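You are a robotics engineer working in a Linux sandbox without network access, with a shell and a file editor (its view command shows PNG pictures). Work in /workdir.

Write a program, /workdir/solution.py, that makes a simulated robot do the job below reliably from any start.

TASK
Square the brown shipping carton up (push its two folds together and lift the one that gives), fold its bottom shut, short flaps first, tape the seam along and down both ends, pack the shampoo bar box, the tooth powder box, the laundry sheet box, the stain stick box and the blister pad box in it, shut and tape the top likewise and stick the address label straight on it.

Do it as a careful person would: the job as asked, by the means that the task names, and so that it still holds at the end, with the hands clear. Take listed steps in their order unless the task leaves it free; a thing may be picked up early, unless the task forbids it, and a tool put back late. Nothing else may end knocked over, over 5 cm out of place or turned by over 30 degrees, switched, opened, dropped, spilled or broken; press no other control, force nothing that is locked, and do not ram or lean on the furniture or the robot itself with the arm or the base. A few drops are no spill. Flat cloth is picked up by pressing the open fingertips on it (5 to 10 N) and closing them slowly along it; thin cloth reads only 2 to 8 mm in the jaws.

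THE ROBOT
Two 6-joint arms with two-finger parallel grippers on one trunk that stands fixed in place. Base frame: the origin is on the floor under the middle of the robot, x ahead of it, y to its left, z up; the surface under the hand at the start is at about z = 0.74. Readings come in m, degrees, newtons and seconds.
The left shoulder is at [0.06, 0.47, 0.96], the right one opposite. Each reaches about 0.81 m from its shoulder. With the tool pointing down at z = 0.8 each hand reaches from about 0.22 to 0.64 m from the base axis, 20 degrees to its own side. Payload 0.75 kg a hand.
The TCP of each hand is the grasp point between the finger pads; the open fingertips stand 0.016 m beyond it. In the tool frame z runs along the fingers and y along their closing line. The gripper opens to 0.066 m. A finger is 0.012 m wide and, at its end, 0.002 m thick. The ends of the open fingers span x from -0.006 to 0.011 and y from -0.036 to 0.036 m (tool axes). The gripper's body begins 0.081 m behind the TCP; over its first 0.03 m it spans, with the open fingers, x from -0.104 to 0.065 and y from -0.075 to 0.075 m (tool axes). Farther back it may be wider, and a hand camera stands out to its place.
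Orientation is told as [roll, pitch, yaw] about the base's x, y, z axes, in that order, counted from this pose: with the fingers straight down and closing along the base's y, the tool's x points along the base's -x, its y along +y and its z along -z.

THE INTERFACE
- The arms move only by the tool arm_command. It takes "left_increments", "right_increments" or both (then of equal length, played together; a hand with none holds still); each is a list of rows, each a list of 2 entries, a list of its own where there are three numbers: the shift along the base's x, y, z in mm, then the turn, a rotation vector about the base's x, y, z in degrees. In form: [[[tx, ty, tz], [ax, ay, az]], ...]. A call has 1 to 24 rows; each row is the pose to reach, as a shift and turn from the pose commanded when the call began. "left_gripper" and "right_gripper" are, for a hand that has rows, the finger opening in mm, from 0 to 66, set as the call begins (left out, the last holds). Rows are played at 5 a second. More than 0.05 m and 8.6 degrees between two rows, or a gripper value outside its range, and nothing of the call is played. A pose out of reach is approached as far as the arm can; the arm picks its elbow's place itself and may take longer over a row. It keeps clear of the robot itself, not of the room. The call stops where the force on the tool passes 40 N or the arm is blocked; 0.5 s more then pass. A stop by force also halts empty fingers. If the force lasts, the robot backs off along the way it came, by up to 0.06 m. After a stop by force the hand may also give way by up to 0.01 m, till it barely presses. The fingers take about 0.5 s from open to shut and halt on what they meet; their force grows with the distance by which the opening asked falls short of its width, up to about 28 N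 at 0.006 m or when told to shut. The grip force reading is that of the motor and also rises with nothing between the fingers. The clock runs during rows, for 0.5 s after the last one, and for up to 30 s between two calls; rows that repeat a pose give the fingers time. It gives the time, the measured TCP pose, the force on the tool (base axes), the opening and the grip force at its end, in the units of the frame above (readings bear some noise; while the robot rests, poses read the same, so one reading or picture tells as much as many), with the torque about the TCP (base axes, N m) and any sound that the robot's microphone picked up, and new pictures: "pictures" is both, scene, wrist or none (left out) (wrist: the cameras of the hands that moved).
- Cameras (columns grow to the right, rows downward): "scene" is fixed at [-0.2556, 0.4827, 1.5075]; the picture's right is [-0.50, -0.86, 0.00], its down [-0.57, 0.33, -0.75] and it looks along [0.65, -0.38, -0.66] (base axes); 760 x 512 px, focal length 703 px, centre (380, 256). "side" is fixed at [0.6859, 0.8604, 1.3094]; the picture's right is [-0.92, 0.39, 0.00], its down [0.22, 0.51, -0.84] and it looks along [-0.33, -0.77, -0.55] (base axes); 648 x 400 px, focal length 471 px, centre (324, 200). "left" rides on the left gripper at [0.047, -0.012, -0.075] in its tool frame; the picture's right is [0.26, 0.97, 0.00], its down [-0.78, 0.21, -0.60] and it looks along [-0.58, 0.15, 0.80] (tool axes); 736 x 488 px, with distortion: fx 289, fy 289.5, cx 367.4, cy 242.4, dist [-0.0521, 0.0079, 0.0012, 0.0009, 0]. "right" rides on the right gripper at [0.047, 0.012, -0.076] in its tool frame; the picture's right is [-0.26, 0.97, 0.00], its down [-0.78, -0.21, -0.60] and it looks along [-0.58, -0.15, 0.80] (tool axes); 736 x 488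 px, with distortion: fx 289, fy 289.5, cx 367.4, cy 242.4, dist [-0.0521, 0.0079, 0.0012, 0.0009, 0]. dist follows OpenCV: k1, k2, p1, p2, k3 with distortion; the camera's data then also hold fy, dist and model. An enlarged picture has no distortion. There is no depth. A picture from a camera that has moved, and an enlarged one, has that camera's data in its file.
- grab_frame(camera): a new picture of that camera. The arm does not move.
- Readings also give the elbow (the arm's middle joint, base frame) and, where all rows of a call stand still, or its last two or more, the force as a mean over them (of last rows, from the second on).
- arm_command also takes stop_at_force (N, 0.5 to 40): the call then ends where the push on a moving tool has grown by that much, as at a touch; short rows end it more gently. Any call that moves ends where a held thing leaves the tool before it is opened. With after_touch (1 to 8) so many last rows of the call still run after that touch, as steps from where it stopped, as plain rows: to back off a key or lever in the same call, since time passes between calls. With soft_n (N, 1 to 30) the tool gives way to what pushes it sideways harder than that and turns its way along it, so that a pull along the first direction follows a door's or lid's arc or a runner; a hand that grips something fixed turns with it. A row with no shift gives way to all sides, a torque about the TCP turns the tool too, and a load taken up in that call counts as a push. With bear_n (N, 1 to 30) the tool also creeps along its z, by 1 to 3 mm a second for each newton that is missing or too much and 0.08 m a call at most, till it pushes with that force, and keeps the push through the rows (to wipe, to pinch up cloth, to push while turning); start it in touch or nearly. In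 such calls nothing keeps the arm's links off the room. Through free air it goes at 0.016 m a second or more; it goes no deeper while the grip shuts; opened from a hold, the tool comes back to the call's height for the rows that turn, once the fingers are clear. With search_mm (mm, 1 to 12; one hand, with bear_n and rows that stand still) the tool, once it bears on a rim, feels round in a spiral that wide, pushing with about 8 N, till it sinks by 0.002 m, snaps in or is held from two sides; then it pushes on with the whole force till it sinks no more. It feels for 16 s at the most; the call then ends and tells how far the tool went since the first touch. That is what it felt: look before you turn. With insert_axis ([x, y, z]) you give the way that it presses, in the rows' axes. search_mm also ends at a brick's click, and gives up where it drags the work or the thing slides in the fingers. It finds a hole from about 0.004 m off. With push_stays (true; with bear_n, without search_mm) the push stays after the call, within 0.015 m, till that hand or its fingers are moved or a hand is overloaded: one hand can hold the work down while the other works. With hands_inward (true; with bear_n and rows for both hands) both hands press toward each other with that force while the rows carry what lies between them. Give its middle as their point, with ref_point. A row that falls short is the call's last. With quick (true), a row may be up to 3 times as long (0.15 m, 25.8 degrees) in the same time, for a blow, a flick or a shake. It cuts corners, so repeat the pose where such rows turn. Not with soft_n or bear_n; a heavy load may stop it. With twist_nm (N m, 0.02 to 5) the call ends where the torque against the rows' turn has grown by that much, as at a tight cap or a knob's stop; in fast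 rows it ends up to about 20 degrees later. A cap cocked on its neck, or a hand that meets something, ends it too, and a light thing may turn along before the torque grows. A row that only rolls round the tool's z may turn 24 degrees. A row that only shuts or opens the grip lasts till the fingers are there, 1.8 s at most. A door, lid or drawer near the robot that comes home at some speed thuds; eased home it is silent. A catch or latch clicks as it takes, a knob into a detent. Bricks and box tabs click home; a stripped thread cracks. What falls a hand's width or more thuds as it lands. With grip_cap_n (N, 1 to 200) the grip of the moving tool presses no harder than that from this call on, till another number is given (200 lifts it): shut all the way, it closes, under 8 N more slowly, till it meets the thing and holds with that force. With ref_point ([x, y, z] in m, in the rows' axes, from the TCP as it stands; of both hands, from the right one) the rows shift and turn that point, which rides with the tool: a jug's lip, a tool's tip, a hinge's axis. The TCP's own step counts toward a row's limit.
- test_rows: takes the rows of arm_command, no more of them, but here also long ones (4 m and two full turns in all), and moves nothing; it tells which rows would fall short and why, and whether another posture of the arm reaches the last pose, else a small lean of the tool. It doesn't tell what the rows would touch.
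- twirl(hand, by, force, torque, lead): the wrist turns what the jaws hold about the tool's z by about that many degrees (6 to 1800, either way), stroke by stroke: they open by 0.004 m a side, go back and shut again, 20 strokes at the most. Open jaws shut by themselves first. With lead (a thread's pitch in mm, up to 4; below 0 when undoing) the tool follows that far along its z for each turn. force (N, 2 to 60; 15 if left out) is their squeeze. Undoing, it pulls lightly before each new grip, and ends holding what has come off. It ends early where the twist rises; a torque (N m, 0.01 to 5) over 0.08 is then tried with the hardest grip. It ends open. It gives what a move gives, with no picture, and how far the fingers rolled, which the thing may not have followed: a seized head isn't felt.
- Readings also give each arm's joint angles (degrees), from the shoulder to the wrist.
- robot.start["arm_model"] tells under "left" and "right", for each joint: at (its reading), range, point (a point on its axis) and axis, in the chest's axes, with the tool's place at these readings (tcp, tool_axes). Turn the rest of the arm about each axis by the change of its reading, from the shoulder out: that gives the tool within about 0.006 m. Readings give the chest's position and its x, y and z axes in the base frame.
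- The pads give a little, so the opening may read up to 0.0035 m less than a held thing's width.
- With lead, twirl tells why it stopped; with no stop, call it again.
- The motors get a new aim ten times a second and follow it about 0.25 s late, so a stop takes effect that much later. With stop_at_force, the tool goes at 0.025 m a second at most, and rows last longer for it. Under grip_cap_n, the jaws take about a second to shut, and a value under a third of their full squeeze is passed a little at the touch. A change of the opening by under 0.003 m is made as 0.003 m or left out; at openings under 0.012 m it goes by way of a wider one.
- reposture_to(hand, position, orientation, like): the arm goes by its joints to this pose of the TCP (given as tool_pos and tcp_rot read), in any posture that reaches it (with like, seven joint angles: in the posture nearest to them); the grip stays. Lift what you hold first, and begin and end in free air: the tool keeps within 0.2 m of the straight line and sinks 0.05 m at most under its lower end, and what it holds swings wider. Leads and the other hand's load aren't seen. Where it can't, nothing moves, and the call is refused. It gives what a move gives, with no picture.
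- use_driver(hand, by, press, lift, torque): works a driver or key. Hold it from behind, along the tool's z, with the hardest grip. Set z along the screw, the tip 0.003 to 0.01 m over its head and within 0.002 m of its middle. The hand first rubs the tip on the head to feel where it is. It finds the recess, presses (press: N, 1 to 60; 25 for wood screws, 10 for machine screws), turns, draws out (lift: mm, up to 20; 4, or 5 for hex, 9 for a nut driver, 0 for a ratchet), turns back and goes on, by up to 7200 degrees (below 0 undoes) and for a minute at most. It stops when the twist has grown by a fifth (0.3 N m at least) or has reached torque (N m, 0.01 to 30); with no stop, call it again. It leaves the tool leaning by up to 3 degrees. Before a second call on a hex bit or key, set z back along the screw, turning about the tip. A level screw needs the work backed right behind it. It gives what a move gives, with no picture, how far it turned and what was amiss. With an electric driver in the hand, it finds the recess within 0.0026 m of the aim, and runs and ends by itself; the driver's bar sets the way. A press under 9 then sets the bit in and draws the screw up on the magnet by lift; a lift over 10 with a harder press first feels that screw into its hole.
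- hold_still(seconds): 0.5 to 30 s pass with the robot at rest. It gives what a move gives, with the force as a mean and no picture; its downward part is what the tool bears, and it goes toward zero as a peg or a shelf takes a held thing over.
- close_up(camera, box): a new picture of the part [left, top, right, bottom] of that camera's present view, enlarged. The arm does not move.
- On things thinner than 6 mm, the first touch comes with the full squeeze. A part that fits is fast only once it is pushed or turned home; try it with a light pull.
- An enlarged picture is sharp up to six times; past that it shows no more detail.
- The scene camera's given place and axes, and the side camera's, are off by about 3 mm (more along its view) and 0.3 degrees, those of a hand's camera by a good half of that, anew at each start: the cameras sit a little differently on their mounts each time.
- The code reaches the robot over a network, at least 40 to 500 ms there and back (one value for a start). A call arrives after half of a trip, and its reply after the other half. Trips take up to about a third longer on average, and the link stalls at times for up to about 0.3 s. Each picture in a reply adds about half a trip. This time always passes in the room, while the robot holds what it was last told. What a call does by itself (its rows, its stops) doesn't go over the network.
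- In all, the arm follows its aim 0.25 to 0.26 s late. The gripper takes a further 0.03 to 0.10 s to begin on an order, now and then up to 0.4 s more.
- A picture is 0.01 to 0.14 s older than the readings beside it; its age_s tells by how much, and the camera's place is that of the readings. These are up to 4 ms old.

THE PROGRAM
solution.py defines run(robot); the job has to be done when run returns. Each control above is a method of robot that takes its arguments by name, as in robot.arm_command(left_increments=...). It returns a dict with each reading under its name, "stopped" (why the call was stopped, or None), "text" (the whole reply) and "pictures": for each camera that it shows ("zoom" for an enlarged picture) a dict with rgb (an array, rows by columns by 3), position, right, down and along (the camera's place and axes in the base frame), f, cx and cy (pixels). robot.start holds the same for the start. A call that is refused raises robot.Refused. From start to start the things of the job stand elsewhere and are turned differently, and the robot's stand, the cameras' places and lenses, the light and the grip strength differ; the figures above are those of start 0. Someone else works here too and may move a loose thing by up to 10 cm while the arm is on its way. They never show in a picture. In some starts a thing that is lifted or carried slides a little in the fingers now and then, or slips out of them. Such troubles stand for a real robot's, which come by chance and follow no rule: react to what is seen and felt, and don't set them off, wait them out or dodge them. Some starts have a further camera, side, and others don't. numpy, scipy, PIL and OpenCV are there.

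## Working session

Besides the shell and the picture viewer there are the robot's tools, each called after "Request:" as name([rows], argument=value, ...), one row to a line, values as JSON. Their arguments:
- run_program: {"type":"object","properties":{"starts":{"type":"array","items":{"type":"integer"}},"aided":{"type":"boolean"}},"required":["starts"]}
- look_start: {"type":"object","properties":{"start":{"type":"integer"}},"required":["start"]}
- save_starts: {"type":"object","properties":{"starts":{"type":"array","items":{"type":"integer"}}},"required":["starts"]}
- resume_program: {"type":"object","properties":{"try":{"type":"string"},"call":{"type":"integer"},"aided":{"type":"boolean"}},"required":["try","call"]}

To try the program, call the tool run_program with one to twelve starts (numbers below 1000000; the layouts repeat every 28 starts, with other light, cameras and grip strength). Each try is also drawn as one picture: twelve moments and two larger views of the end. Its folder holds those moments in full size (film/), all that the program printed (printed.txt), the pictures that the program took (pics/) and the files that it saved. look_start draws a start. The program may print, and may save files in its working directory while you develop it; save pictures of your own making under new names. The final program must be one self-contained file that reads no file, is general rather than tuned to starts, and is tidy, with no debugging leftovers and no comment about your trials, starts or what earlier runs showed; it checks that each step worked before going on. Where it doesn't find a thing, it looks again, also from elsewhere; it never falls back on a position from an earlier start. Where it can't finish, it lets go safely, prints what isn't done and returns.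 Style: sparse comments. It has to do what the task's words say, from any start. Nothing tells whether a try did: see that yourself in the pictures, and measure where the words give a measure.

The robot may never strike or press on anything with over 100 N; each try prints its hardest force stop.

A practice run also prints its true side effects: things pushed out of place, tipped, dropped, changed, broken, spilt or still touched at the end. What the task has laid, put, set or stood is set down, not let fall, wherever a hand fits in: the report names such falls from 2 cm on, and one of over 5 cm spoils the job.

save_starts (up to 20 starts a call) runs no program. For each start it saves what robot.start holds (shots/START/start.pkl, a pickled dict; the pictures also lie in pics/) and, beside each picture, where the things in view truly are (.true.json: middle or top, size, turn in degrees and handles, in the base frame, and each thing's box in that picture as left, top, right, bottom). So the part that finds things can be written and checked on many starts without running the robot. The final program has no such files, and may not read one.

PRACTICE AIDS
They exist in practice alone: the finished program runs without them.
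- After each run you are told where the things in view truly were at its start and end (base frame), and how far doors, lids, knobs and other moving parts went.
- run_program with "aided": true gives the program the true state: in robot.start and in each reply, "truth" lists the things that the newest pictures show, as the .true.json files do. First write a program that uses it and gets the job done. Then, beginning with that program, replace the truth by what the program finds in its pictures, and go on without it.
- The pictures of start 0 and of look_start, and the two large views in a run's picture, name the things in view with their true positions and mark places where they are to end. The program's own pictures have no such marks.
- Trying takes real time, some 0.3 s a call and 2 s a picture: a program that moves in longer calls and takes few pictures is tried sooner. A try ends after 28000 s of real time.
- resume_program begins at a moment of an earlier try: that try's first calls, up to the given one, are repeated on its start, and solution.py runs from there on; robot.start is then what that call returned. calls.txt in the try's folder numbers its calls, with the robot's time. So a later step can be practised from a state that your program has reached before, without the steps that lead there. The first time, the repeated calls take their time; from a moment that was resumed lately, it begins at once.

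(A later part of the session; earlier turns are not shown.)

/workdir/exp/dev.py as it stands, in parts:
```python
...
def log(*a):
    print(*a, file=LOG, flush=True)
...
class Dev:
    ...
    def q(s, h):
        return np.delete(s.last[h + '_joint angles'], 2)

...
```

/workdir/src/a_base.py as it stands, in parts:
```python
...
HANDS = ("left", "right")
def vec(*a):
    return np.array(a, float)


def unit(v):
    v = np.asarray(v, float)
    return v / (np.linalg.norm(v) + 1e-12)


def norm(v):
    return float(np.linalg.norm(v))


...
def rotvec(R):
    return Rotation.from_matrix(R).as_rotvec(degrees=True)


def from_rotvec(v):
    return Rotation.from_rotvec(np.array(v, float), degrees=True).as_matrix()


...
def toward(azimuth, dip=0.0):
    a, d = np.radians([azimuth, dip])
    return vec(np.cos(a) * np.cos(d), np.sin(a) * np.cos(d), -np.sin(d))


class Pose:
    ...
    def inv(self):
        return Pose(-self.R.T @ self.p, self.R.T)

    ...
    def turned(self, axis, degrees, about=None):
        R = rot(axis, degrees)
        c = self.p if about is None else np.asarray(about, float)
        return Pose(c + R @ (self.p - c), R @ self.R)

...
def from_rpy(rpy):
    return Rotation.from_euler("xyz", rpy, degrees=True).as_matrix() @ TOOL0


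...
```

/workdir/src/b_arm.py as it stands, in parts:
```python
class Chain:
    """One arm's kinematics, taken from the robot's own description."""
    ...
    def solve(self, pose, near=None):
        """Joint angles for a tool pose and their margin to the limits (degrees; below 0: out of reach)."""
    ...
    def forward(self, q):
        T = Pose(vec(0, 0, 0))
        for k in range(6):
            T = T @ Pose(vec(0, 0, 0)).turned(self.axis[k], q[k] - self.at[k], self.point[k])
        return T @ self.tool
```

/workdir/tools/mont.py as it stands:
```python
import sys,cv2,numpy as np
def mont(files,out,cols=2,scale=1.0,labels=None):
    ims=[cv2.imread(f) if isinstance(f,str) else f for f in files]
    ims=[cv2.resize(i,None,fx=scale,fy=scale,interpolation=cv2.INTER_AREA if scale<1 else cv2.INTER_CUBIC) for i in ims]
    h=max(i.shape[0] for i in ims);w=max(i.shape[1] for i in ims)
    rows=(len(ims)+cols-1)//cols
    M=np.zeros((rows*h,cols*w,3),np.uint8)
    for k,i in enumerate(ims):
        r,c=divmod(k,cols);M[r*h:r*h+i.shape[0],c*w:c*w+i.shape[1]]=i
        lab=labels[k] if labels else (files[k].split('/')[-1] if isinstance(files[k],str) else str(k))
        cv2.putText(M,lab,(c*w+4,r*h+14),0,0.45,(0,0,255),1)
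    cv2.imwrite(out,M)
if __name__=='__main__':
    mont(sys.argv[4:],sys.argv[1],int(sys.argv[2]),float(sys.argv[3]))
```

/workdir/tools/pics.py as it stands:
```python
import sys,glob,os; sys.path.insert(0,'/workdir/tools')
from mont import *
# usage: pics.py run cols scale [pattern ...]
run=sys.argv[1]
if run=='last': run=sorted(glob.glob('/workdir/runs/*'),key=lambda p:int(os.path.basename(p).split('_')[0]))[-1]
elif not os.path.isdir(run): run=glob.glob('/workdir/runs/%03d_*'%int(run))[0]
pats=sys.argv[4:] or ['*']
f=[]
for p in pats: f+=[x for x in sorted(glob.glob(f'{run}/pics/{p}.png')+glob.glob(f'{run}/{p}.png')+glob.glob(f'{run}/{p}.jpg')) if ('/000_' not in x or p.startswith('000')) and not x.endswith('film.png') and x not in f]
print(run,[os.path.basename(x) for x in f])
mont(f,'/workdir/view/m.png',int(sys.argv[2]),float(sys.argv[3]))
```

```bash
cd /workdir; cat > tools/an1.py <<'E'
import sys,pickle,numpy as np
exec(open('/workdir/src/a_base.py').read()); exec(open('/workdir/src/b_arm.py').read())
np.set_printoptions(precision=1,suppress=True,linewidth=220,formatter={'float':lambda x:'%5.1f'%x})
for n,h in ((11,'right'),(9,'left')):
    rec=pickle.load(open(f'/workdir/runs/012_start{n}/rec.pkl','rb'))
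    st=pickle.load(open(f'/workdir/shots/{n}/start.pkl','rb'))
    ch=Chain(st['arm_model'][h],vec(0,0,.96)); qp=ch.at.copy(); pp=ch.tool
    for c in rec[:24]:
        r=c['r']; q=np.delete(r[h+'_joint angles'],2)
        C=Pose(*c['cmd'][h]); M=Pose(r[h+'_tool_pos'],from_rpy(r[h+'_tcp_rot']))
        qc,_=ch.solve(C,q); qm,_=ch.solve(M,q)
        rows=c['rows'][h]; L=Pose(*rows[-2]) if len(rows)>1 else pp
        print('%2d'%len(rows),'step',(C.p-L.p)*1000,rotvec(C.R@L.R.T),'err',(M.p-C.p)*1000,rotvec(M.R@C.R.T),'F',np.array(r[h+'_ft_force']),'q',qm-qc)
        pp=C
E
python3 tools/an1.py
```

```text
11 step [  1.9  -4.2  -9.0] [  1.0  -0.9   7.8] err [ -1.6  -1.0  -5.0] [ -0.9   2.2   0.4] F [  6.7   8.2   0.1] q [ -0.4   1.3  -1.4   1.0   2.3  -0.7]
 3 step [ -2.5  -2.0  -2.9] [  0.4  -0.0  -0.4] err [ -1.2  -1.0  -6.3] [ -1.1   2.2   0.6] F [  6.9   8.0  -1.7] q [ -0.4   1.6  -1.5   1.0   2.4  -1.0]
 3 step [ -5.2   0.1  -0.2] [ -0.2  -0.7  -0.3] err [ -0.8  -2.1  -4.8] [ -0.6   2.3   0.6] F [  7.1   7.8  -1.8] q [ -0.8   1.1  -0.9   1.8   2.0  -1.9]
 8 step [ -2.5  -4.8  19.9] [  0.4  -1.5  -0.1] err [  0.9  -0.9  -7.4] [ -0.8   2.3   0.5] F [  1.4   0.0  -3.8] q [ -1.0   1.2  -0.6   2.0   1.3  -1.8]
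 3 step [ -1.3  -3.4   5.8] [  0.4   1.6   0.4] err [ -0.2   1.3  -5.0] [ -1.0   2.1   0.6] F [  1.0   0.2  -3.9] q [ -0.5   1.6  -1.4   1.3   2.0  -1.0]
 2 step [  1.1  -0.1   3.7] [ -0.4  -0.2   0.2] err [ -1.0  -0.2  -1.9] [ -0.5   2.2   0.2] F [ -1.0  -1.2  -4.6] q [ -0.6   1.0  -1.2   1.5   2.0  -0.7]
 5 step [ 12.5 -18.4 -24.2] [  6.7  -2.4  -1.4] err [ -2.5   0.8   8.9] [ -0.3   0.5   1.7] F [  0.6   0.5   3.3] q [ -0.4  -1.0  -1.4  -5.5   2.0   4.9]
 2 step [ -2.1   1.6  -2.8] [ -0.5  -0.7  -0.5] err [ -0.7  -0.6   6.5] [  0.3   1.2   1.3] F [  3.0   0.8   2.2] q [ -1.0  -0.5  -1.2  -5.3   2.5   5.1]
 3 step [  6.9   1.4  -3.8] [  0.6   0.0  -0.4] err [ -5.1  -0.3   4.5] [ -0.1   1.1   1.2] F [ -5.4  -2.2   1.8] q [ -0.4  -1.0  -0.3  -5.1   1.3   5.0]
 7 step [ 11.2  13.1  16.0] [ -3.6   5.4  -2.5] err [ -1.1  -1.5   2.2] [  1.0   1.1   0.1] F [ -8.6  -6.4  -4.9] q [ -0.6  -0.1  -0.1   1.5   0.6  -0.2]
 2 step [  5.2   2.8   2.9] [  1.8   0.6   0.1] err [ -1.6   0.4   1.8] [  0.3   1.2   0.1] F [-11.5  -7.9  -5.4] q [ -0.2   0.9  -1.9   1.0   1.8   0.5]
 3 step [  0.0  -5.8   7.8] [  0.7  -0.7   0.9] err [  3.0   2.3  -8.3] [ -0.2   2.3   0.1] F [ 15.6   9.5   5.7] q [ -0.3   3.1  -4.0   1.1   2.8   0.8]
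 8 step [ -8.9   3.3  -9.7] [  2.9   3.1  -5.6] err [  1.1  -1.4  -4.1] [ -0.4   0.7  -0.2] F [  7.7   5.5   0.6] q [ -0.2   0.5  -0.1  -0.2   0.4   0.3]
 4 step [ -0.2   5.6   6.5] [ -0.3  -0.5   1.3] err [ -2.3  -1.8   2.8] [  0.6   0.3  -0.6] F [ -7.2  -4.3  -1.4] q [ -0.1  -0.9   1.0   0.7  -0.4   0.1]
 2 step [ -5.2   3.0   1.5] [  1.9  -0.0  -1.3] err [  2.4  -0.3  -5.5] [ -0.3   0.9  -0.2] F [  8.2   4.9   0.9] q [ -0.3   0.8  -0.3   0.1   0.4   0.3]
11 step [ -7.5  -7.9   4.1] [ -4.0  -1.7   5.5] err [  2.7   1.2  -3.4] [ -0.1   2.3  -0.3] F [  3.2   2.1  -2.2] q [ -1.0   1.7  -1.7   1.7   1.6  -0.4]
 3 step [  5.1   5.3  -0.7] [  0.8  -1.5   0.1] err [ -0.1  -0.9   4.2] [  0.4   1.4   0.1] F [ -1.9  -2.3  -0.7] q [ -0.7   0.4  -1.4   1.4   1.6  -0.6]
 4 step [ -1.1  -1.6   2.2] [  0.2  -0.1  -0.3] err [  2.7   3.6  -1.2] [ -0.0   1.9   0.5] F [  7.4   7.8   4.9] q [ -0.6   1.9  -2.4   1.5   1.8  -0.9]
14 step [ -4.8   5.5  -0.3] [  2.3  -0.9  -1.9] err [  2.3   0.3  -0.4] [ -0.3   0.8   0.5] F [  4.5   7.5   2.5] q [ -0.8   0.5  -0.7   1.7   0.5  -1.9]
 2 step [  1.8   5.8   5.6] [  1.3   0.8  -0.3] err [ -3.1  -2.2   3.1] [ -0.1   0.2   0.7] F [ -3.6  -5.0  -3.4] q [  0.0  -0.6   0.0   0.8   0.6  -1.1]
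 3 step [ -7.1   4.8   0.1] [  0.5  -0.9   1.2] err [  0.3  -1.1   1.3] [ -0.1   0.7   0.5] F [  2.8   5.1   2.6] q [ -0.6  -0.1  -0.4   1.7   0.5  -1.7]
 7 step [ 20.2  -7.8 -18.4] [ -0.1   4.4  -1.4] err [ -2.4  -2.8   1.9] [  0.3   0.3  -0.1] F [ -5.6  -4.3  -2.3] q [ -0.2  -0.7   0.8   0.5   0.1  -0.3]
 2 step [  1.0   4.5  -3.6] [ -1.5   1.1  -1.1] err [ -1.6  -3.0   2.4] [  0.7   0.5  -0.1] F [ -6.5  -5.0  -1.8] q [ -0.5  -0.7   0.8   1.1   0.1  -0.7]
 3 step [ -0.8   3.8   8.3] [ -0.1  -0.8  -0.7] err [ -1.0  -2.8 -10.2] [ -0.4   1.5  -0.3] F [  0.2   0.4  -5.1] q [ -0.4   0.7   0.8   0.9  -0.0  -0.4]
13 step [ 11.5  -6.4  -0.6] [ -4.1  -1.5  -6.1] err [ -1.0   0.2  -2.5] [ -0.2   1.3   0.1] F [ -9.4   1.9  -0.6] q [ -0.1   0.5   0.0   0.3   0.5   0.5]
 3 step [ -3.8   6.4   0.8] [ -1.2  -0.1  -0.8] err [  3.0  -0.5  -8.4] [ -0.1   1.5   0.2] F [  8.5  -0.7  -1.1] q [ -0.0   1.7  -0.7   0.3   0.2   0.4]
 3 step [  1.6   3.3  -6.6] [ -0.2  -0.7  -0.1] err [  1.0  -1.0   2.1] [ -0.6   1.2  -0.2] F [  1.2  -0.8   4.5] q [ -0.0   0.8  -1.1   0.7   1.3   0.9]
 8 step [  0.9 -13.5  -7.0] [  1.9  -6.5  -4.1] err [ -1.2   0.3 -11.4] [  0.3   2.6  -0.4] F [ 10.0  -4.6  -0.9] q [ -0.3   2.1  -1.1   0.6   1.9  -0.3]
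 3 step [ -0.9  -1.0   3.8] [ -0.8   0.5  -0.7] err [ -2.7   0.6 -14.5] [  1.1   2.4  -0.6] F [ -0.3  -0.2  -4.7] q [  0.0   2.0  -0.6  -0.2   1.4   0.1]
 2 step [  5.1   5.0  -3.6] [ -0.1   1.4  -0.4] err [ -2.1   0.9  -3.8] [  0.4   1.4  -0.4] F [ -8.3   3.0  -0.4] q [ -0.1   0.7  -0.5  -0.1   1.3   0.1]
 5 step [ -1.3  -6.6  21.7] [ -0.3   1.4   6.9] err [  1.3   0.3 -17.5] [  0.6   2.5  -0.5] F [  1.7  -0.8  -4.5] q [ -0.5   2.1  -0.1   0.9   0.8  -0.8]
 2 step [ -0.3   8.0  -3.1] [ -1.3  -1.8  -0.2] err [  2.1  -1.0 -11.7] [  0.8   2.0  -0.6] F [  9.8  -4.0   1.4] q [ -0.2   2.1  -1.2   0.1   1.5  -0.2]
 3 step [  0.6  -1.5   0.4] [  1.3   0.3  -1.1] err [ -0.1   1.8  -3.8] [ -0.1   1.3  -0.1] F [ -7.2   4.5  -3.5] q [ -0.5   0.6  -0.2   0.8   0.9  -0.3]
 6 step [-19.7  18.8   6.7] [  0.1   1.3   1.8] err [  3.2  -1.3  -1.1] [  0.0   1.0  -0.5] F [  6.2  -3.0   2.2] q [ -0.2   1.3  -1.2   0.4   1.0  -0.4]
 2 step [ -0.1   2.6  -3.2] [  0.1   0.7   0.3] err [  2.1  -0.4   2.0] [ -0.4   0.8  -0.4] F [  2.0  -1.0   1.7] q [ -0.5   0.9  -1.2   0.7   1.2  -0.4]
 3 step [  2.8  -3.7  -1.4] [  0.5   0.4   1.0] err [ -1.8   0.6  -2.8] [ -0.3   1.4  -0.4] F [ -5.3   2.5  -2.0] q [ -0.5   0.5   0.0   0.8   1.0  -0.6]
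10 step [  3.3  -2.7  -6.1] [ -0.3   3.5   6.8] err [ -2.5   1.4  -1.8] [  0.2   0.2  -0.3] F [ -5.5   2.4  -1.7] q [ -0.0  -0.2   0.6  -0.1   0.1  -0.3]
 4 step [  1.9  -2.8  -3.4] [  0.1  -0.4  -0.3] err [ -1.6   2.2  -1.3] [ -0.2   0.3   0.5] F [ -4.0   2.3   0.9] q [ -0.3  -0.3   0.7   0.3  -0.2   0.1]
 4 step [ -7.2  -1.6  -1.2] [  0.3  -0.1  -0.1] err [  1.2   0.5  -4.5] [  0.3   0.9  -0.0] F [  8.9  -2.7   0.4] q [ -0.2   1.0  -0.3   0.2   0.4  -0.2]
 8 step [ -7.1   1.3   1.5] [  0.0  -2.2  -1.0] err [  1.0   0.8  -2.1] [ -0.2   0.9   0.2] F [  5.6  -3.3   0.8] q [ -0.6   0.5  -0.1   0.9   0.4  -0.6]
 3 step [ -4.2   5.8  -2.2] [ -1.4  -0.4   0.0] err [  0.3  -1.0  -0.8] [  0.1   0.6  -0.1] F [  5.0  -3.5   2.0] q [ -0.0   0.5  -0.4   0.1   0.5   0.0]
 4 step [  5.3   5.2   2.6] [  0.2   0.6  -0.1] err [ -3.4   0.5  -2.1] [ -0.2  -0.1  -0.1] F [ -5.0   0.5  -3.3] q [  0.0  -0.6   1.0   0.4  -0.5  -0.4]
15 step [  9.9  -4.6  -1.8] [  1.6  -3.5  -6.8] err [ -2.4   2.8  -4.3] [  0.6   1.8  -0.3] F [ -7.4   2.2  -1.9] q [ -0.3   0.6  -0.5  -0.2   1.9   0.3]
 2 step [ -2.2  -3.3   4.3] [  0.5  -0.3  -0.7] err [ -2.0   3.1 -10.2] [  0.8   2.4  -0.4] F [ -2.6   1.4  -3.9] q [ -0.5   1.3  -0.4   0.1   1.8  -0.3]
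 2 step [ -4.3   3.9   0.6] [ -0.9  -1.6   0.1] err [  0.2  -1.5  -9.0] [  0.9   2.2  -0.9] F [  7.2  -4.2   0.1] q [ -0.0   1.9  -1.4  -0.3   2.1   0.1]
 6 step [ -2.4  -8.0  -3.5] [ -0.7   5.9   3.7] err [ -0.5   3.5  -3.4] [  0.3   1.0  -0.4] F [ -7.1   3.6  -2.3] q [ -0.5   0.5  -0.2   0.0   1.1  -0.4]
 1 step [ -4.2   1.4  -2.0] [ -0.6  -2.2   2.5] err [  2.0   1.8 -10.5] [  0.8   2.2  -0.4] F [  9.3  -3.8  -0.8] q [ -0.5   2.1  -1.4  -0.0   1.8   0.0]
 2 step [ -1.7   0.4  -5.8] [  0.8  -0.7  -0.9] err [  0.7   1.0  -8.4] [  0.3   2.4  -0.2] F [  7.5  -4.4  -0.3] q [ -0.5   1.8  -1.2   0.5   1.9  -0.0]
```

```bash
cd /workdir; cat > tools/an2.py <<'E'
import sys,pickle,numpy as np
exec(open('/workdir/src/a_base.py').read()); exec(open('/workdir/src/b_arm.py').read())
np.set_printoptions(precision=2,suppress=True,linewidth=220,formatter={'float':lambda x:'%6.2f'%x})
def jac(ch,q):
    P=ch.forward(q); J=np.zeros((6,6))
    for k in range(6):
        d=q.copy(); d[k]+=0.01; Q=ch.forward(d)
        J[:3,k]=(Q.p-P.p)/np.radians(0.01); J[3:,k]=rotvec(Q.R@P.R.T)/0.01
    return J
D={}
for n in (11,9,22):
  for h in HANDS:
    rec=pickle.load(open(f'/workdir/runs/012_start{n}/rec.pkl','rb'))
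    st=pickle.load(open(f'/workdir/shots/{n}/start.pkl','rb'))
    ch=Chain(st['arm_model'][h],vec(0,0,.96)); qp=ch.at.copy(); pp=ch.tool
    out=[]
    for c in rec:
        r=c['r']; q=np.delete(r[h+'_joint angles'],2)
        C=Pose(*c['cmd'][h]); M=Pose(r[h+'_tool_pos'],from_rpy(r[h+'_tcp_rot']))
        qc,_=ch.solve(C,q); qm,_=ch.solve(M,q)
        path=[ch.solve(Pose(*p),q)[0] for p in c['rows'][h]]
        J=jac(ch,qm); tau=J.T@np.r_[r[h+'_ft_force'],r[h+'_ft_torque']]
        out.append(dict(qc=qc,qm=qm,tau=tau,path=np.array(path),J=J,C=C,M=M,ch=ch))
    D[n,h]=out
pickle.dump({k:[{a:b for a,b in o.items() if a in('qc','qm','tau','path','J')} for o in v] for k,v in D.items()},open('/tmp/an2.pkl','wb'))
W,H=260,200
img=np.full((H*6,W*6,3),255,np.uint8)
for i,(k,out) in enumerate(D.items()):
    e=np.array([o['qm']-o['qc'] for o in out]); t=np.array([o['tau'] for o in out])
    for j in range(6):
        sx=[4,4,4,1,1,0.3][j]
        cv2.line(img,(j*W+W//2,i*H),(j*W+W//2,i*H+H),(200,200,200));cv2.line(img,(j*W,i*H+H//2),(j*W+W,i*H+H//2),(200,200,200)); cv2.rectangle(img,(j*W,i*H),(j*W+W,i*H+H),(0,0,0))
        for a,b in zip(t[:,j],e[:,j]): cv2.circle(img,(int(j*W+W/2+a/sx*W/2),int(i*H+H/2-b/4*H/2)),2,(200,0,0),-1)
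cv2.imwrite('/workdir/view/m.png',img)
E
python3 tools/an2.py
```

```text
(no output)
```

View /workdir/view/m.png

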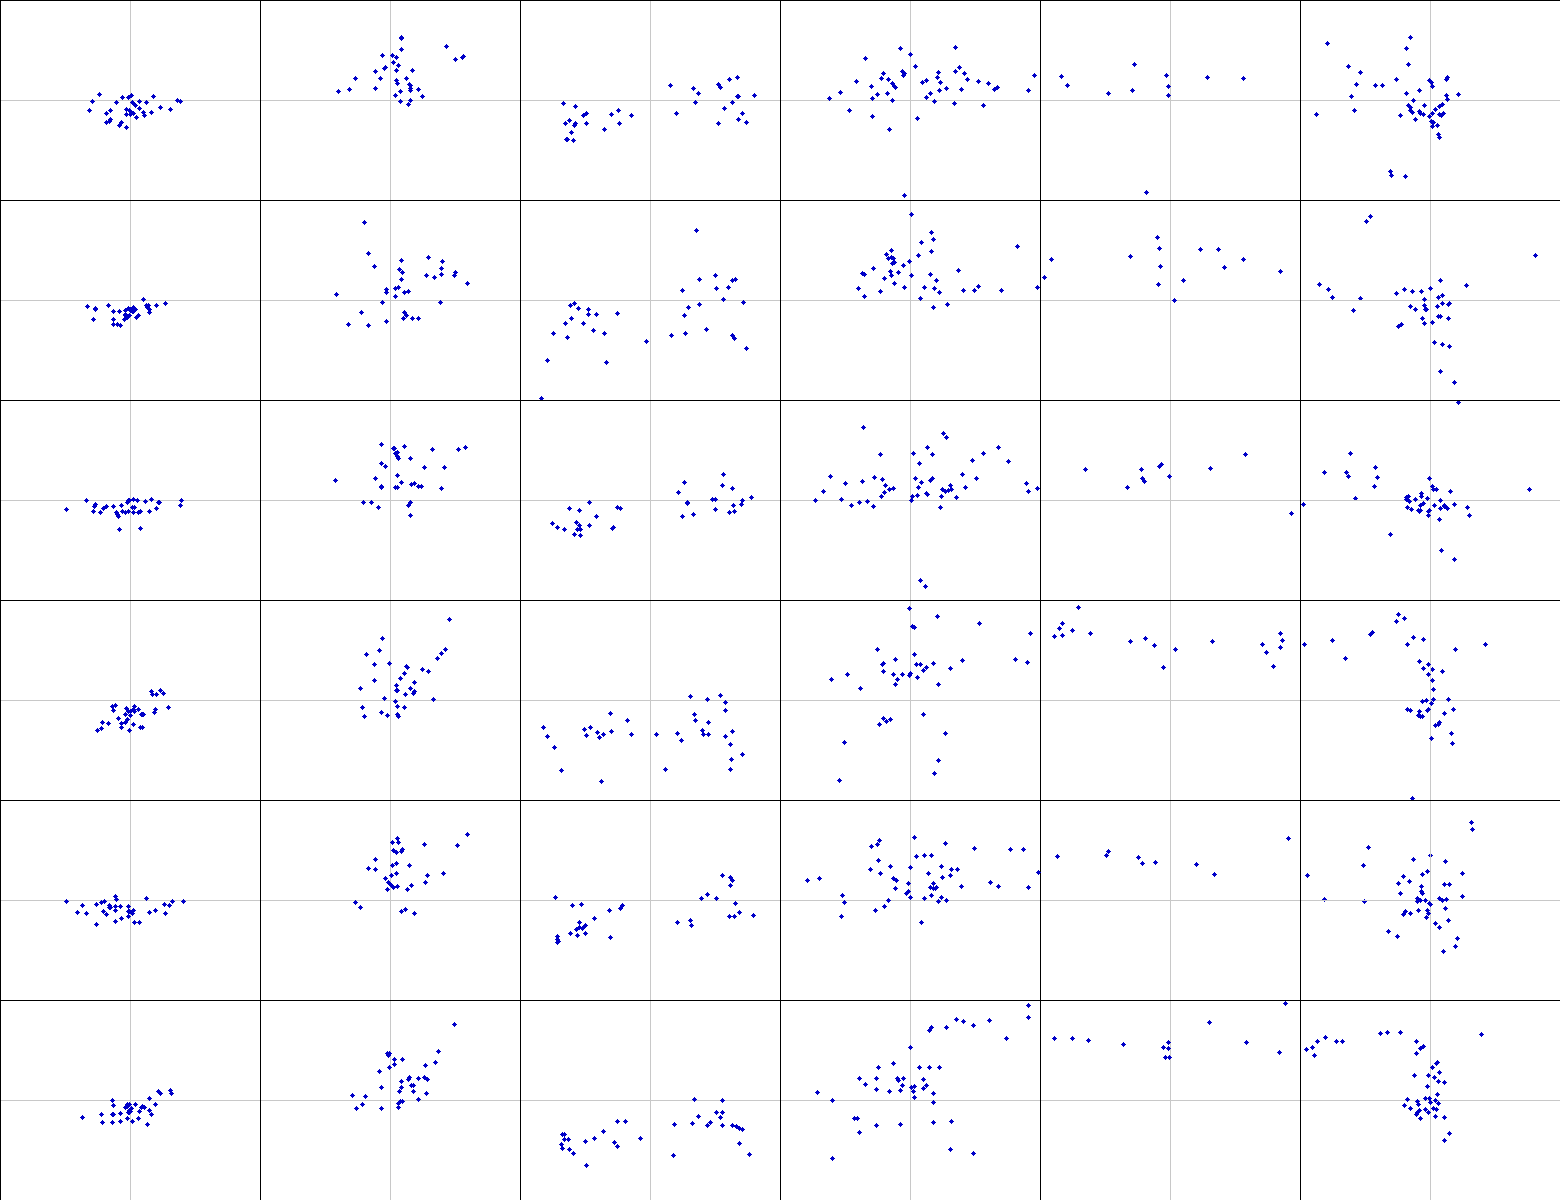

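```bash
cd /workdir; cat > tools/an3.py <<'E'
import sys,pickle,numpy as np
exec(open('/workdir/src/a_base.py').read()); exec(open('/workdir/src/b_arm.py').read())
np.set_printoptions(precision=2,suppress=True,linewidth=220,formatter={'float':lambda x:'%6.2f'%x})
def jac(ch,q):
    P=ch.forward(q); J=np.zeros((6,6))
    for k in range(6):
        d=q.copy(); d[k]+=0.01; Q=ch.forward(d)
        J[:3,k]=(Q.p-P.p)/np.radians(0.01); J[3:,k]=rotvec(Q.R@P.R.T)/0.01
    return J
def frames(ch,q):
    T=Pose(vec(0,0,0)); out=[]
    for k in range(6):
        out.append((T@ch.point[k],T.R@ch.axis[k]))
        T=T@Pose(vec(0,0,0)).turned(ch.axis[k],q[k]-ch.at[k],ch.point[k])
    return out,T@ch.tool
def grav(ch,q):
    f,T=frames(ch,q)
    pts=[(1,(f[1][0]+f[2][0])/2,0.8),(2,(f[2][0]+f[4][0])/2,0.9),(5,T@vec(-0.015,0,-0.12),0.8)]
    return np.array([sum(m*9.8*np.cross(p-f[k][0],-Z)@f[k][1] for l,p,m in pts if l>=k) for k in range(6)])
for n in (11,9,22):
  for h in HANDS:
    rec=pickle.load(open(f'/workdir/runs/012_start{n}/rec.pkl','rb'))
    st=pickle.load(open(f'/workdir/shots/{n}/start.pkl','rb'))
    ch=Chain(st['arm_model'][h],vec(0,0,.96))
    O=[]
    for c in rec:
        r=c['r']; q=np.delete(r[h+'_joint angles'],2)
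        C=Pose(*c['cmd'][h]); M=Pose(r[h+'_tool_pos'],from_rpy(r[h+'_tcp_rot']))
        qc,_=ch.solve(C,q); qm,_=ch.solve(M,q)
        path=[ch.solve(Pose(*p),q)[0] for p in c['rows'][h]]
        J=jac(ch,qm)
        O.append(dict(qc=qc,qm=qm,path=path,J=J,Ji=np.linalg.inv(J),R=C.R,g=grav(ch,qm),tau=J.T@np.r_[r[h+'_ft_force'],r[h+'_ft_torque']]))
    def model(x,full=False):
        band,k,off,o=x[:6],x[6:12],x[12:18],x[18:24]
        z=ch.at.copy(); res=[];er=[]
        for s in O:
            for p in s['path']: z=np.clip(z,p-abs(band),p+abs(band))
            pred=z+k*s['g']+np.degrees(s['Ji']@np.r_[o[:3]/1000,s['R']@np.radians(o[3:])])+off
            e=s['J']@np.radians(pred-s['qm']); er.append(pred-s['qm'])
            res.append(np.r_[e[:3]*1000,np.degrees(e[3:])*4])
        if full: return np.array(res),np.array(er)
        return np.r_[np.ravel(res),off*2,o*0.2]
    x=least_squares(model,np.r_[[.3,.8,.6,.3,.3,.3],np.zeros(18)],diff_step=1e-3,x_scale=1).x
    res,er=model(x,True)
    print(n,h,st[h+'_tcp_rot'],st[h+'_tool_pos']);print(' band',x[:6],'k',x[6:12],'\n off',x[12:18],'o',x[18:],'\n rms',res.std(0)/[1,1,1,4,4,4],'q',er.std(0))
E
python3 tools/an3.py
```

```text
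11 left [0.2, 0.7, -0.1] [0.3431, 0.3649, 0.9735]
 band [  0.14   0.70   0.47   0.19   0.19   0.18] k [-13.18   0.15   0.19   1.06   0.22   0.49] 
 off [  0.03  -0.09  -0.08   0.06  -0.03  -0.01] o [  2.42  -0.67   4.54   0.29  -0.93  -0.02] 
 rms [  0.67   0.65   1.10   0.18   0.18   0.14] q [  0.11   0.16   0.20   0.22   0.16   0.24]
11 right [-0.8, 0.6, 0.2] [0.3507, -0.0311, 1.0091]
 band [  0.15   0.66   0.33   0.22   0.11   0.15] k [ 10.29   0.10   0.13   0.96   0.69   1.41] 
 off [  0.15   0.23   0.17  -0.16  -0.25  -0.14] o [  0.68  -0.07  11.07  -1.17  -0.82   0.30] 
 rms [  0.80   0.65   0.96   0.20   0.16   0.14] q [  0.12   0.26   0.41   0.31   0.33   0.31]
9 left [0.2, 0.7, 0.0] [0.3223, 0.3581, 1.0111]
 band [  0.16   0.65   0.43   0.19   0.24   0.15] k [ -5.16   0.13   0.15   0.76   0.45  -0.19] 
 off [ -0.02   0.07  -0.08   0.00   0.02   0.10] o [  1.18  -0.65   4.44   0.32  -0.84   0.18] 
 rms [  0.66   0.55   1.22   0.14   0.18   0.11] q [  0.12   0.18   0.22   0.20   0.21   0.24]
9 right [-0.8, 0.6, 0.2] [0.2865, -0.0216, 1.0129]
 band [  0.18   0.67   0.35   0.24   0.17   0.20] k [ 27.46   0.15   0.09   1.07   0.34   1.92] 
 off [ -0.02   0.03   0.11   0.16  -0.05  -0.12] o [ -0.23  -0.23   9.65  -1.16  -0.60   0.12] 
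 rms [  0.81   0.73   1.22   0.18   0.21   0.15] q [  0.12   0.25   0.31   0.30   0.26   0.34]
22 left [0.6, 0.6, -0.1] [0.3358, 0.2495, 1.0709]
 band [  0.18   0.71   0.44   0.26   0.25   0.24] k [-13.38   0.16   0.16   0.49   0.52   1.06] 
 off [ -0.01  -0.16  -0.20  -0.04   0.12   0.04] o [  0.44  -0.15   4.54   0.59  -0.82  -0.07] 
 rms [  0.66   0.60   1.11   0.13   0.18   0.15] q [  0.10   0.18   0.16   0.17   0.15   0.19]
22 right [-0.8, 0.4, 0.3] [0.2807, -0.0657, 1.0719]
 band [  0.14   0.71   0.46   0.19   0.20   0.13] k [  9.76   0.17   0.01   0.74   0.57  -0.70] 
 off [  0.10   0.04   0.30  -0.04  -0.11  -0.04] o [ -1.01  -1.44   9.29  -1.06  -0.62   0.15] 
 rms [  0.50   0.63   0.68   0.14   0.16   0.14] q [  0.11   0.14   0.20   0.22   0.21   0.19]
```

```bash
cd /workdir; ls runs/012_start11/pics | head -60 | tr '\n' ' '; python3 tools/pics.py runs/012_start11 3 0.6 '00[1-7]_*t' ; cat runs/012_start11/pics/001_left.json; python3 - <<'E'
import pickle
rec=pickle.load(open('/workdir/runs/012_start11/rec.pkl','rb'))
for t in rec[0]['r']['truth']: print(t)
E
```

```text
000_left.json 000_left.png 000_right.json 000_right.png 000_scene.json 000_scene.png 000_side.json 000_side.png 001_left.json 001_left.png 001_right.json 001_right.png 005_left.json 005_left.png 005_right.json 005_right.png 008_left.json 008_left.png 008_right.json 008_right.png 012_left.json 012_left.png 012_right.json 012_right.png 016_left.json 016_left.png 016_right.json 016_right.png 020_left.json 020_left.png 020_right.json 020_right.png 024_left.json 024_left.png 024_right.json 024_right.png 028_left.json 028_left.png 028_right.json 028_right.png 032_left.json 032_left.png 032_right.json 032_right.png 036_left.json 036_left.png 036_right.json 036_right.png 039_left.json 039_left.png 039_right.json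 039_right.png 043_left.json 043_left.png 043_right.json 043_right.png runs/012_start11 ['001_left.png', '001_right.png', '005_left.png', '005_right.png']
{"position": [0.4519, 0.4257, 1.0187], "right": [0.7932, 0.2778, -0.5419], "down": [0.5639, 0.0009, 0.8259], "along": [0.23, -0.9606, -0.1558], "f": 289.0, "cx": 367.4, "cy": 242.4, "fy": 289.5, "dist": [-0.0521, 0.0079, 0.0012, 0.0009, 0], "model": "radial", "age_s": 0.033}{'name': 'brown shipping carton', 'centre': [0.503, 0.155, 0.742], 'size': [0.24, 0.101, 0.004], 'yaw': -90.0, 'tilt': 0, 'foot_top_z': [0.74, 0.743]}
{'name': 'shampoo bar box', 'centre': [0.362, 0.343, 0.757], 'size': [0.07, 0.05, 0.034], 'yaw': 88.0, 'tilt': 0, 'foot_top_z': [0.74, 0.774]}
{'name': 'brown shipping carton inside', 'top': [0.458, 0.155, 0.828], 'size': [0.228, 0.158], 'yaw': -90.0}
{'name': 'tooth powder box', 'centre': [0.376, 0.525, 0.758], 'size': [0.07, 0.045, 0.036], 'yaw': -56.0, 'tilt': 0, 'foot_top_z': [0.74, 0.776]}
{'name': 'laundry sheet box', 'centre': [0.483, 0.38, 0.755], 'size': [0.1, 0.052, 0.03], 'yaw': -88.0, 'tilt': 0, 'foot_top_z': [0.74, 0.77]}
{'name': 'stain stick box', 'centre': [0.604, 0.411, 0.756], 'size': [0.095, 0.034, 0.032], 'yaw': 93.0, 'tilt': 0, 'foot_top_z': [0.74, 0.772]}
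{'name': 'blister pad box', 'centre': [0.733, 0.414, 0.753], 'size': [0.08, 0.048, 0.026], 'yaw': -45.0, 'tilt': 0, 'foot_top_z': [0.74, 0.766]}
{'name': 'address label', 'centre': [0.613, -0.38, 0.815], 'size': [0.076, 0.114, 0.0], 'yaw': -90.0, 'tilt': 0, 'foot_top_z': [0.814, 0.816]}
{'name': 'brown shipping carton right bottom flap', 'centre': [0.413, -0.05, 0.745], 'handles': [[0.378, -0.023, 0.744]], 'moves': 'turns', 'axis': [0.0, 1.0, -0.03], 'pivot': [0.456, -0.05, 0.745], 'now': -0.0, 'shut_open': [90.0, 0.0]}
{'name': 'brown shipping carton back bottom flap', 'centre': [0.409, -0.015, 0.752], 'handles': [[0.374, -0.054, 0.752]], 'moves': 'turns', 'axis': [0.0, -1.0, 0.0], 'pivot': [0.452, -0.015, 0.752], 'now': 0.0, 'shut_open': [90.0, 0.0]}
{'name': 'brown shipping carton back wall', 'centre': [0.503, -0.015, 0.752], 'moves': 'turns', 'axis': [-1.0, 0.0, 0.0], 'pivot': [0.503, -0.135, 0.75], 'now': 178.0, 'shut_open': [90.0, 0.0]}
{'name': 'red tape gun', 'centre': [0.517, -0.241, 0.769], 'size': [0.307, 0.125, 0.058], 'yaw': 10.0, 'tilt': 0, 'foot_top_z': [0.74, 0.798], 'handles': [[0.428, -0.274, 0.769]]}
{'name': 'brown shipping carton right top flap', 'centre': [0.593, -0.05, 0.745], 'handles': [[0.628, -0.05, 0.745]], 'moves': 'turns', 'axis': [0.0, -1.0, 0.03], 'pivot': [0.55, -0.05, 0.745], 'now': -0.0, 'shut_open': [90.0, 0.0]}
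{'name': 'brown shipping carton back top flap', 'centre': [0.597, -0.015, 0.752], 'handles': [[0.632, -0.015, 0.752]], 'moves': 'turns', 'axis': [0.0, 1.0, 0.0], 'pivot': [0.554, -0.015, 0.752], 'now': 0.0, 'shut_open': [90.0, 0.0]}
{'name': 'brown shipping carton front bottom flap', 'centre': [0.409, 0.155, 0.742], 'handles': [[0.374, 0.194, 0.742]], 'moves': 'turns', 'axis': [0.0, 1.0, 0.0], 'pivot': [0.452, 0.155, 0.742], 'now': 0.0, 'shut_open': [90.0, 0.0]}
{'name': 'brown shipping carton left wall', 'centre': [0.503, 0.19, 0.749], 'moves': 'turns', 'axis': [-1.0, 0.0, 0.0], 'pivot': [0.503, 0.105, 0.75], 'now': 2.0, 'shut_open': [90.0, 0.0]}
```

View /workdir/view/m.png

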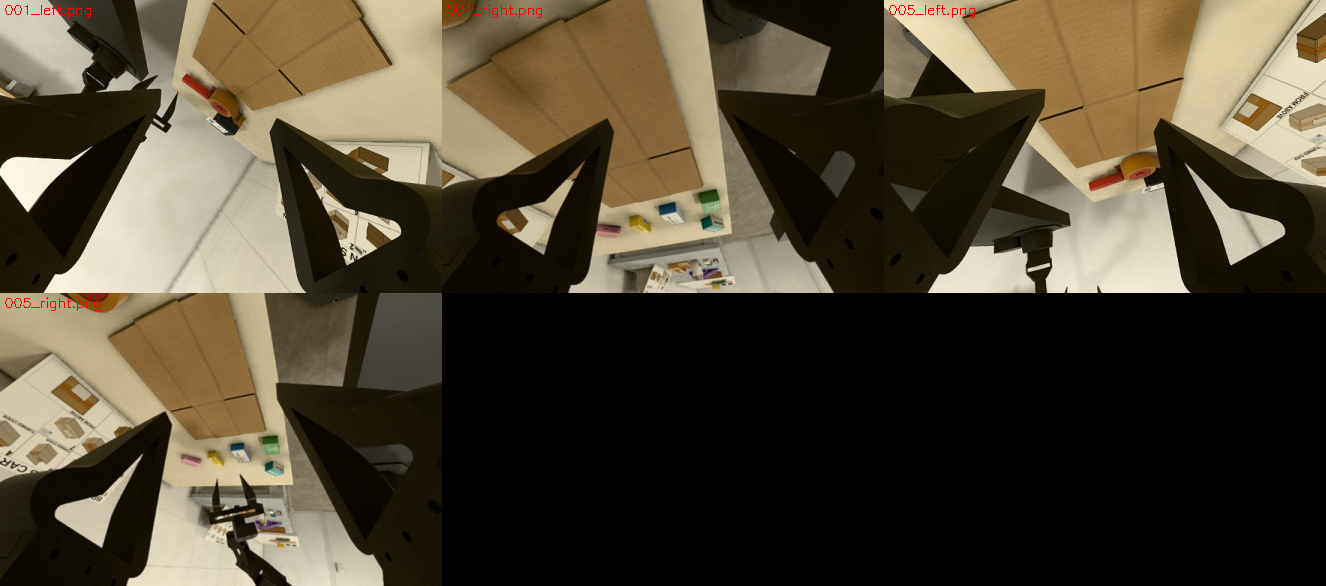

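```bash
cd /workdir; cat > src/c_cam.py <<'E'
class View:
    """A picture with its camera."""

    def __init__(self, picture):
        self.rgb = np.asarray(picture["rgb"])
        self.pose = Pose(picture["position"], np.column_stack([picture[k] for k in ("right", "down", "along")]))
        self.pose.R = Rotation.from_matrix(self.pose.R).as_matrix()
        self.f = vec(picture["f"], picture.get("fy") or picture["f"])
        self.c = vec(picture["cx"], picture["cy"])
        self.dist = np.array(picture.get("dist") or [0.0] * 5, float)
        self.size = vec(self.rgb.shape[1], self.rgb.shape[0])

    def project(self, points, pose=None):
        pose = pose or self.pose
        p = (np.asarray(points, float) - pose.p) @ pose.R
        depth = np.maximum(p[..., 2], 1e-3)
        x, y = np.clip(p[..., 0] / depth, -2.2, 2.2), np.clip(p[..., 1] / depth, -2.2, 2.2)
        k1, k2, p1, p2, k3 = self.dist
        r = x * x + y * y
        g = 1 + r * (k1 + r * (k2 + r * k3))
        u = x * g + 2 * p1 * x * y + p2 * (r + 2 * x * x)
        v = y * g + 2 * p2 * x * y + p1 * (r + 2 * y * y)
        return np.stack([u, v], -1) * self.f + self.c

    def rays(self, pixels):
        K = np.array([[self.f[0], 0, self.c[0]], [0, self.f[1], self.c[1]], [0, 0, 1]])
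        n = cv2.undistortPoints(np.array(pixels, float).reshape(-1, 1, 2), K, self.dist)[:, 0]
        return np.column_stack([n, np.ones(len(n))]) @ self.pose.R.T

    def on_level(self, pixels, z):
        d = self.rays(pixels)
        return self.pose.p + d * ((z - self.pose.p[2]) / d[:, 2])[:, None]

    def sample(self, image, pixels, outside=0):
        px = np.asarray(pixels, np.float32)
        flat = px.reshape(-1, px.shape[-2], 2)
        got = cv2.remap(image, flat[..., 0], flat[..., 1], cv2.INTER_LINEAR, borderMode=cv2.BORDER_CONSTANT, borderValue=outside)
        return got.reshape(px.shape[:-1] + image.shape[2:])
E
cat > tools/lib.py <<'E'
import sys,pickle,json,glob,os,numpy as np
for f in ('a_base','b_arm','c_cam'): exec(open(f'/workdir/src/{f}.py').read())
np.set_printoptions(precision=2,suppress=True,linewidth=220)
def load(path):
    path=path.replace('.png','').replace('.json','')
    p=json.load(open(path+'.json')); p['rgb']=cv2.imread(path+'.png')[...,::-1].copy()
    return View(p)
def draw(v,segs,pose=None,scale=1,img=None,col=(255,0,0)):
    if img is None: img=cv2.resize(v.rgb[...,::-1],None,fx=scale,fy=scale,interpolation=cv2.INTER_CUBIC)
    for a,b in segs:
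        px=(v.project(np.linspace(a,b,12),pose)+0.5)*scale-0.5
        cv2.polylines(img,[np.round(px*16).astype(np.int32)],False,col,1,cv2.LINE_AA,4)
    return img
def tile(imgs,cols,path='/workdir/view/m.png'):
    h=max(i.shape[0] for i in imgs); w=max(i.shape[1] for i in imgs); rows=-(-len(imgs)//cols)
    out=np.zeros((rows*h,cols*w,3),np.uint8)
    for k,i in enumerate(imgs): out[k//cols*h:k//cols*h+i.shape[0],k%cols*w:k%cols*w+i.shape[1]]=i
    cv2.imwrite(path,out)
E
cat > tools/an4.py <<'E'
exec(open('/workdir/tools/lib.py').read())
def outline(c,yaw):
    e=toward(yaw); a=np.cross(Z,e); P=lambda u,w,z: vec(c[0],c[1],0.74)+u*e+w*a+z*Z
    S=[]
    for s in(1,-1):
        S+=[(P(-0.12,s*0.137,0.002),P(0.12,s*0.137,0.002),s*a),(P(0.05,s*0.137,0.012),P(0.288,s*0.137,0.012),s*a)]
    S+=[(P(-0.12,-0.137,0.004),P(-0.12,0.137,0.004),-e),(P(0.288,-0.137,0.011),P(0.288,0.137,0.011),e)]
    return S
def chroma(v):
    f=cv2.GaussianBlur(v.rgb.astype(np.float32),(0,0),0.7)+4
    return np.dstack([np.log(f[...,0]/f[...,2]),f.mean(2)])
def fit(v,S):
    ch=chroma(v); pts=np.concatenate([np.linspace(a,b,24)[1:-1] for a,b,n in S]); tang=np.concatenate([[unit(b-a)]*22 for a,b,n in S]); out=np.concatenate([[n]*22 for a,b,n in S])
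    pose=v.pose
    for R in (40,25,12,6,4):
        px=v.project(pts,pose); t=v.project(pts+tang*1e-3,pose)-px; t/=np.linalg.norm(t,axis=1)[:,None]+1e-9; n=np.c_[t[:,1],-t[:,0]]
        n*=np.sign(((v.project(pts+out*1e-3,pose)-px)*n).sum(1))[:,None]
        s=np.arange(-R-3,R+3.1,0.5); prof=v.sample(ch,px[:,None]+s[None,:,None]*n[:,None])
        c,b=prof[...,0],prof[...,1]
        g=(c[:,:-8]-c[:,8:]); ok=(b[:,:-8]>50)&(b[:,8:]>70)&(b[:,8:]>b[:,:-8]*0.9)
        g=np.where(ok,g,0); k=g.argmax(1); good=g.max(1)>0.22
        w=np.maximum(g-0.7*g.max(1)[:,None],0)*(abs(np.arange(g.shape[1])-k[:,None])<6)
        d=(w*s[4:-4]).sum(1)/(w.sum(1)+1e-9); tgt=px+d[:,None]*n
        mk=lambda x:Pose(v.pose.p+x[:3]/1000,from_rotvec(x[3:])@v.pose.R)
        f=lambda x:np.r_[((v.project(pts[good],mk(x))-tgt[good])*n[good]).sum(1),x[:3]*0.03,x[3:]*0.1]
        r=least_squares(f,np.r_[(pose.p-v.pose.p)*1000,rotvec(pose.R@v.pose.R.T)],loss='cauchy',f_scale=max(0.7,R/5)); pose=mk(r.x)
    sd=np.sqrt(np.diag(np.linalg.inv(r.jac.T@r.jac)))
    return pose,r.x,sd,good.sum(),np.median(abs(r.fun))
ims=[];R={}
for n in (11,9,22):
    rec=pickle.load(open(f'/workdir/runs/012_start{n}/rec.pkl','rb'))
    C=[t for t in rec[0]['r']['truth'] if t['name']=='brown shipping carton'][0]; S=outline(C['centre'],C['yaw'])
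    for h in HANDS:
        fs=sorted(glob.glob(f'/workdir/runs/012_start{n}/pics/*_{h}.png'))[1:]
        for f,c in zip(fs,rec[::3]):
            v=load(f); pose,x,sd,ng,med=fit(v,S); r=c['r']; T=Pose(r[h+'_tool_pos'],from_rpy(r[h+'_tcp_rot']))
            E=pose@v.pose.inv(); Tt=E@T; q=np.delete(r[h+'_joint angles'],2)
            R.setdefault((n,h),[]).append(dict(q=q,dp=Tt.p-T.p,dr=x[3:],sd=sd,med=med,ng=ng,T=(T.p,T.R),cam=(v.pose.p,v.pose.R),true=(pose.p,pose.R)))
            if n==11: print(n,h[0],np.round(q),'tcp',np.round((Tt.p-T.p)*1000),'rot',np.round(x[3:],1),'tool',np.round(T.R.T@x[3:],1),'sd',np.round(sd[:3].max(),1),ng,round(med,2))
            if n==11 and len(ims)<6: ims.append(draw(v,[s[:2] for s in S],pose,0.7,draw(v,[s[:2] for s in S],None,0.7,None,(0,0,255))))
pickle.dump(R,open('/tmp/an4.pkl','wb')); tile(ims,3)
E
python3 tools/an4.py
```

```text
11 l [ -3.  20.  90.  50.  89. -85.] tcp [-95.  -4. -79.] rot [ -1.2 -21.    3.7] tool [-15.3  -5.   14.1] sd 3.4 86 0.53
11 l [  19.   15.  101.   26.   50. -116.] tcp [ -93.  -30. -107.] rot [ -3.2 -31.1   4.3] tool [-27.9  12.5   8.2] sd 3.5 68 0.93
11 l [ 24.   7.  91.  17.  59. -66.] tcp [-82. 123. -63.] rot [ -3.7 -17.2   3. ] tool [-16.7  -5.6   3. ] sd 15.2 69 0.56
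11 l [  7. -17. 108.  22.  76. -82.] tcp [ -63.  -57. -103.] rot [  2.5 -16.7   5.4] tool [-17.5   1.7   2.1] sd 8.5 111 1.02
11 l [ 19.  -6. 102.  14.  72. -48.] tcp [-5. -1. -5.] rot [-1.7 -0.9  3.7] tool [-1.2 -2.  -3.5] sd 3.7 112 0.21
11 l [ 32. -19. 116.  23.  46.  43.] tcp [-1.  7. -4.] rot [-2.5  1.3  2.8] tool [ 1.3 -0.4 -3.8] sd 5.4 98 0.28
11 l [ 26. -20. 110.  23.  74. -68.] tcp [ -34.   -1. -171.] rot [ -3.9 -19.4   2.2] tool [-18.3  -4.2   6.6] sd 5.0 94 0.99
11 l [  24.   11.   98.   12.   54. -124.] tcp [-103.  -15.  -96.] rot [ -2.8 -27.6   4.4] tool [-19.1  20.4   3.2] sd 2.9 84 0.82
11 l [  10.   21.   78.   37.   76. -122.] tcp [-30. 161. -11.] rot [-1.7 -4.   3.6] tool [-5.4  1.7 -0.5] sd 5.3 89 0.38
11 l [ 14.  27.  84.  23.  70. -66.] tcp [-92. -30. -46.] rot [  4.6 -23.   11.3] tool [-25.6  -3.8  -2.6] sd 3.8 75 1.05
11 l [ 19.  25.  82.  28.  68. -38.] tcp [ 2.  3. -1.] rot [-1.   0.7  3.7] tool [-0.1 -1.5 -3.6] sd 2.1 83 0.14
11 l [ 32.  -5.  90.   1.  97. -58.] tcp [ -60.  -28. -171.] rot [ -1.3 -22.4   4.7] tool [-22.5  -1.3  -4.5] sd 4.7 94 1.12
11 r [ 48.  27.  82.  10.  64. -42.] tcp [ 1.  1. -0.] rot [-1.9 -1.  -0.6] tool [1.3 1.9 0.4] sd 1.5 95 0.26
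11 r [ 52.   2.  91.  -0.  67. -33.] tcp [ 1.  8. -0.] rot [-1.8 -1.2 -0.8] tool [1.5 1.8 0.1] sd 3.3 125 0.34
11 r [  22.   -6.  131.   78.   33. -118.] tcp [-3.  6. -1.] rot [-1.5  0.6  1.1] tool [-1.2  1.3 -0.8] sd 2.5 101 0.3
11 r [ 35.  33.  43.  12.  92. -15.] tcp [-12.   8.  -4.] rot [-1.5 -2.7 -1.4] tool [ 3.4 -0.7  0.5] sd 4.0 97 0.27
11 r [34. 13. 94. 40. 50. 13.] tcp [-4.  3. -3.] rot [-1.9 -0.4 -0.2] tool [ 1.9 -0.3 -0.3] sd 3.5 92 0.38
11 r [ 47.  12.  71.   2. 100. -21.] tcp [-1. 13.  1.] rot [-2.6 -1.8 -1.4] tool [2.6 1.7 1.6] sd 4.2 119 0.3
11 r [ 65.  -6. 100. -12.  51.  30.] tcp [-2. 12. -1.] rot [-1.4 -1.5 -0.9] tool [ 2.2 -0.3 -0.5] sd 4.2 105 0.36
11 r [38. 14. 93. 26. 55.  3.] tcp [-1.  5. -2.] rot [-2.2 -0.7 -0.3] tool [ 2.3  0.1 -0.1] sd 2.5 111 0.33
11 r [ 33.  13. 106.  62.  33. -71.] tcp [-7.  7. -2.] rot [-2.   0.1  0.2] tool [ 0.7  1.8 -0.5] sd 4.0 85 0.38
11 r [23.  8. 86. 35. 66. -6.] tcp [-25.  24.  14.] rot [-4.5 -1.4 -2.6] tool [ 5.3 -0.7  0.6] sd 13.8 82 0.35
11 r [  30.   13.   96.   11.   54. -102.] tcp [ 4. 11.  6.] rot [-2.6  0.6 -0.1] tool [-2.1  1.7 -0.2] sd 3.5 110 0.32
11 r [ 56.   4. 109. -16.  30.   9.] tcp [0. 3. 1.] rot [-0.9 -0.6  0.2] tool [ 0.6  0.4 -0.8] sd 2.3 98 0.34
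```

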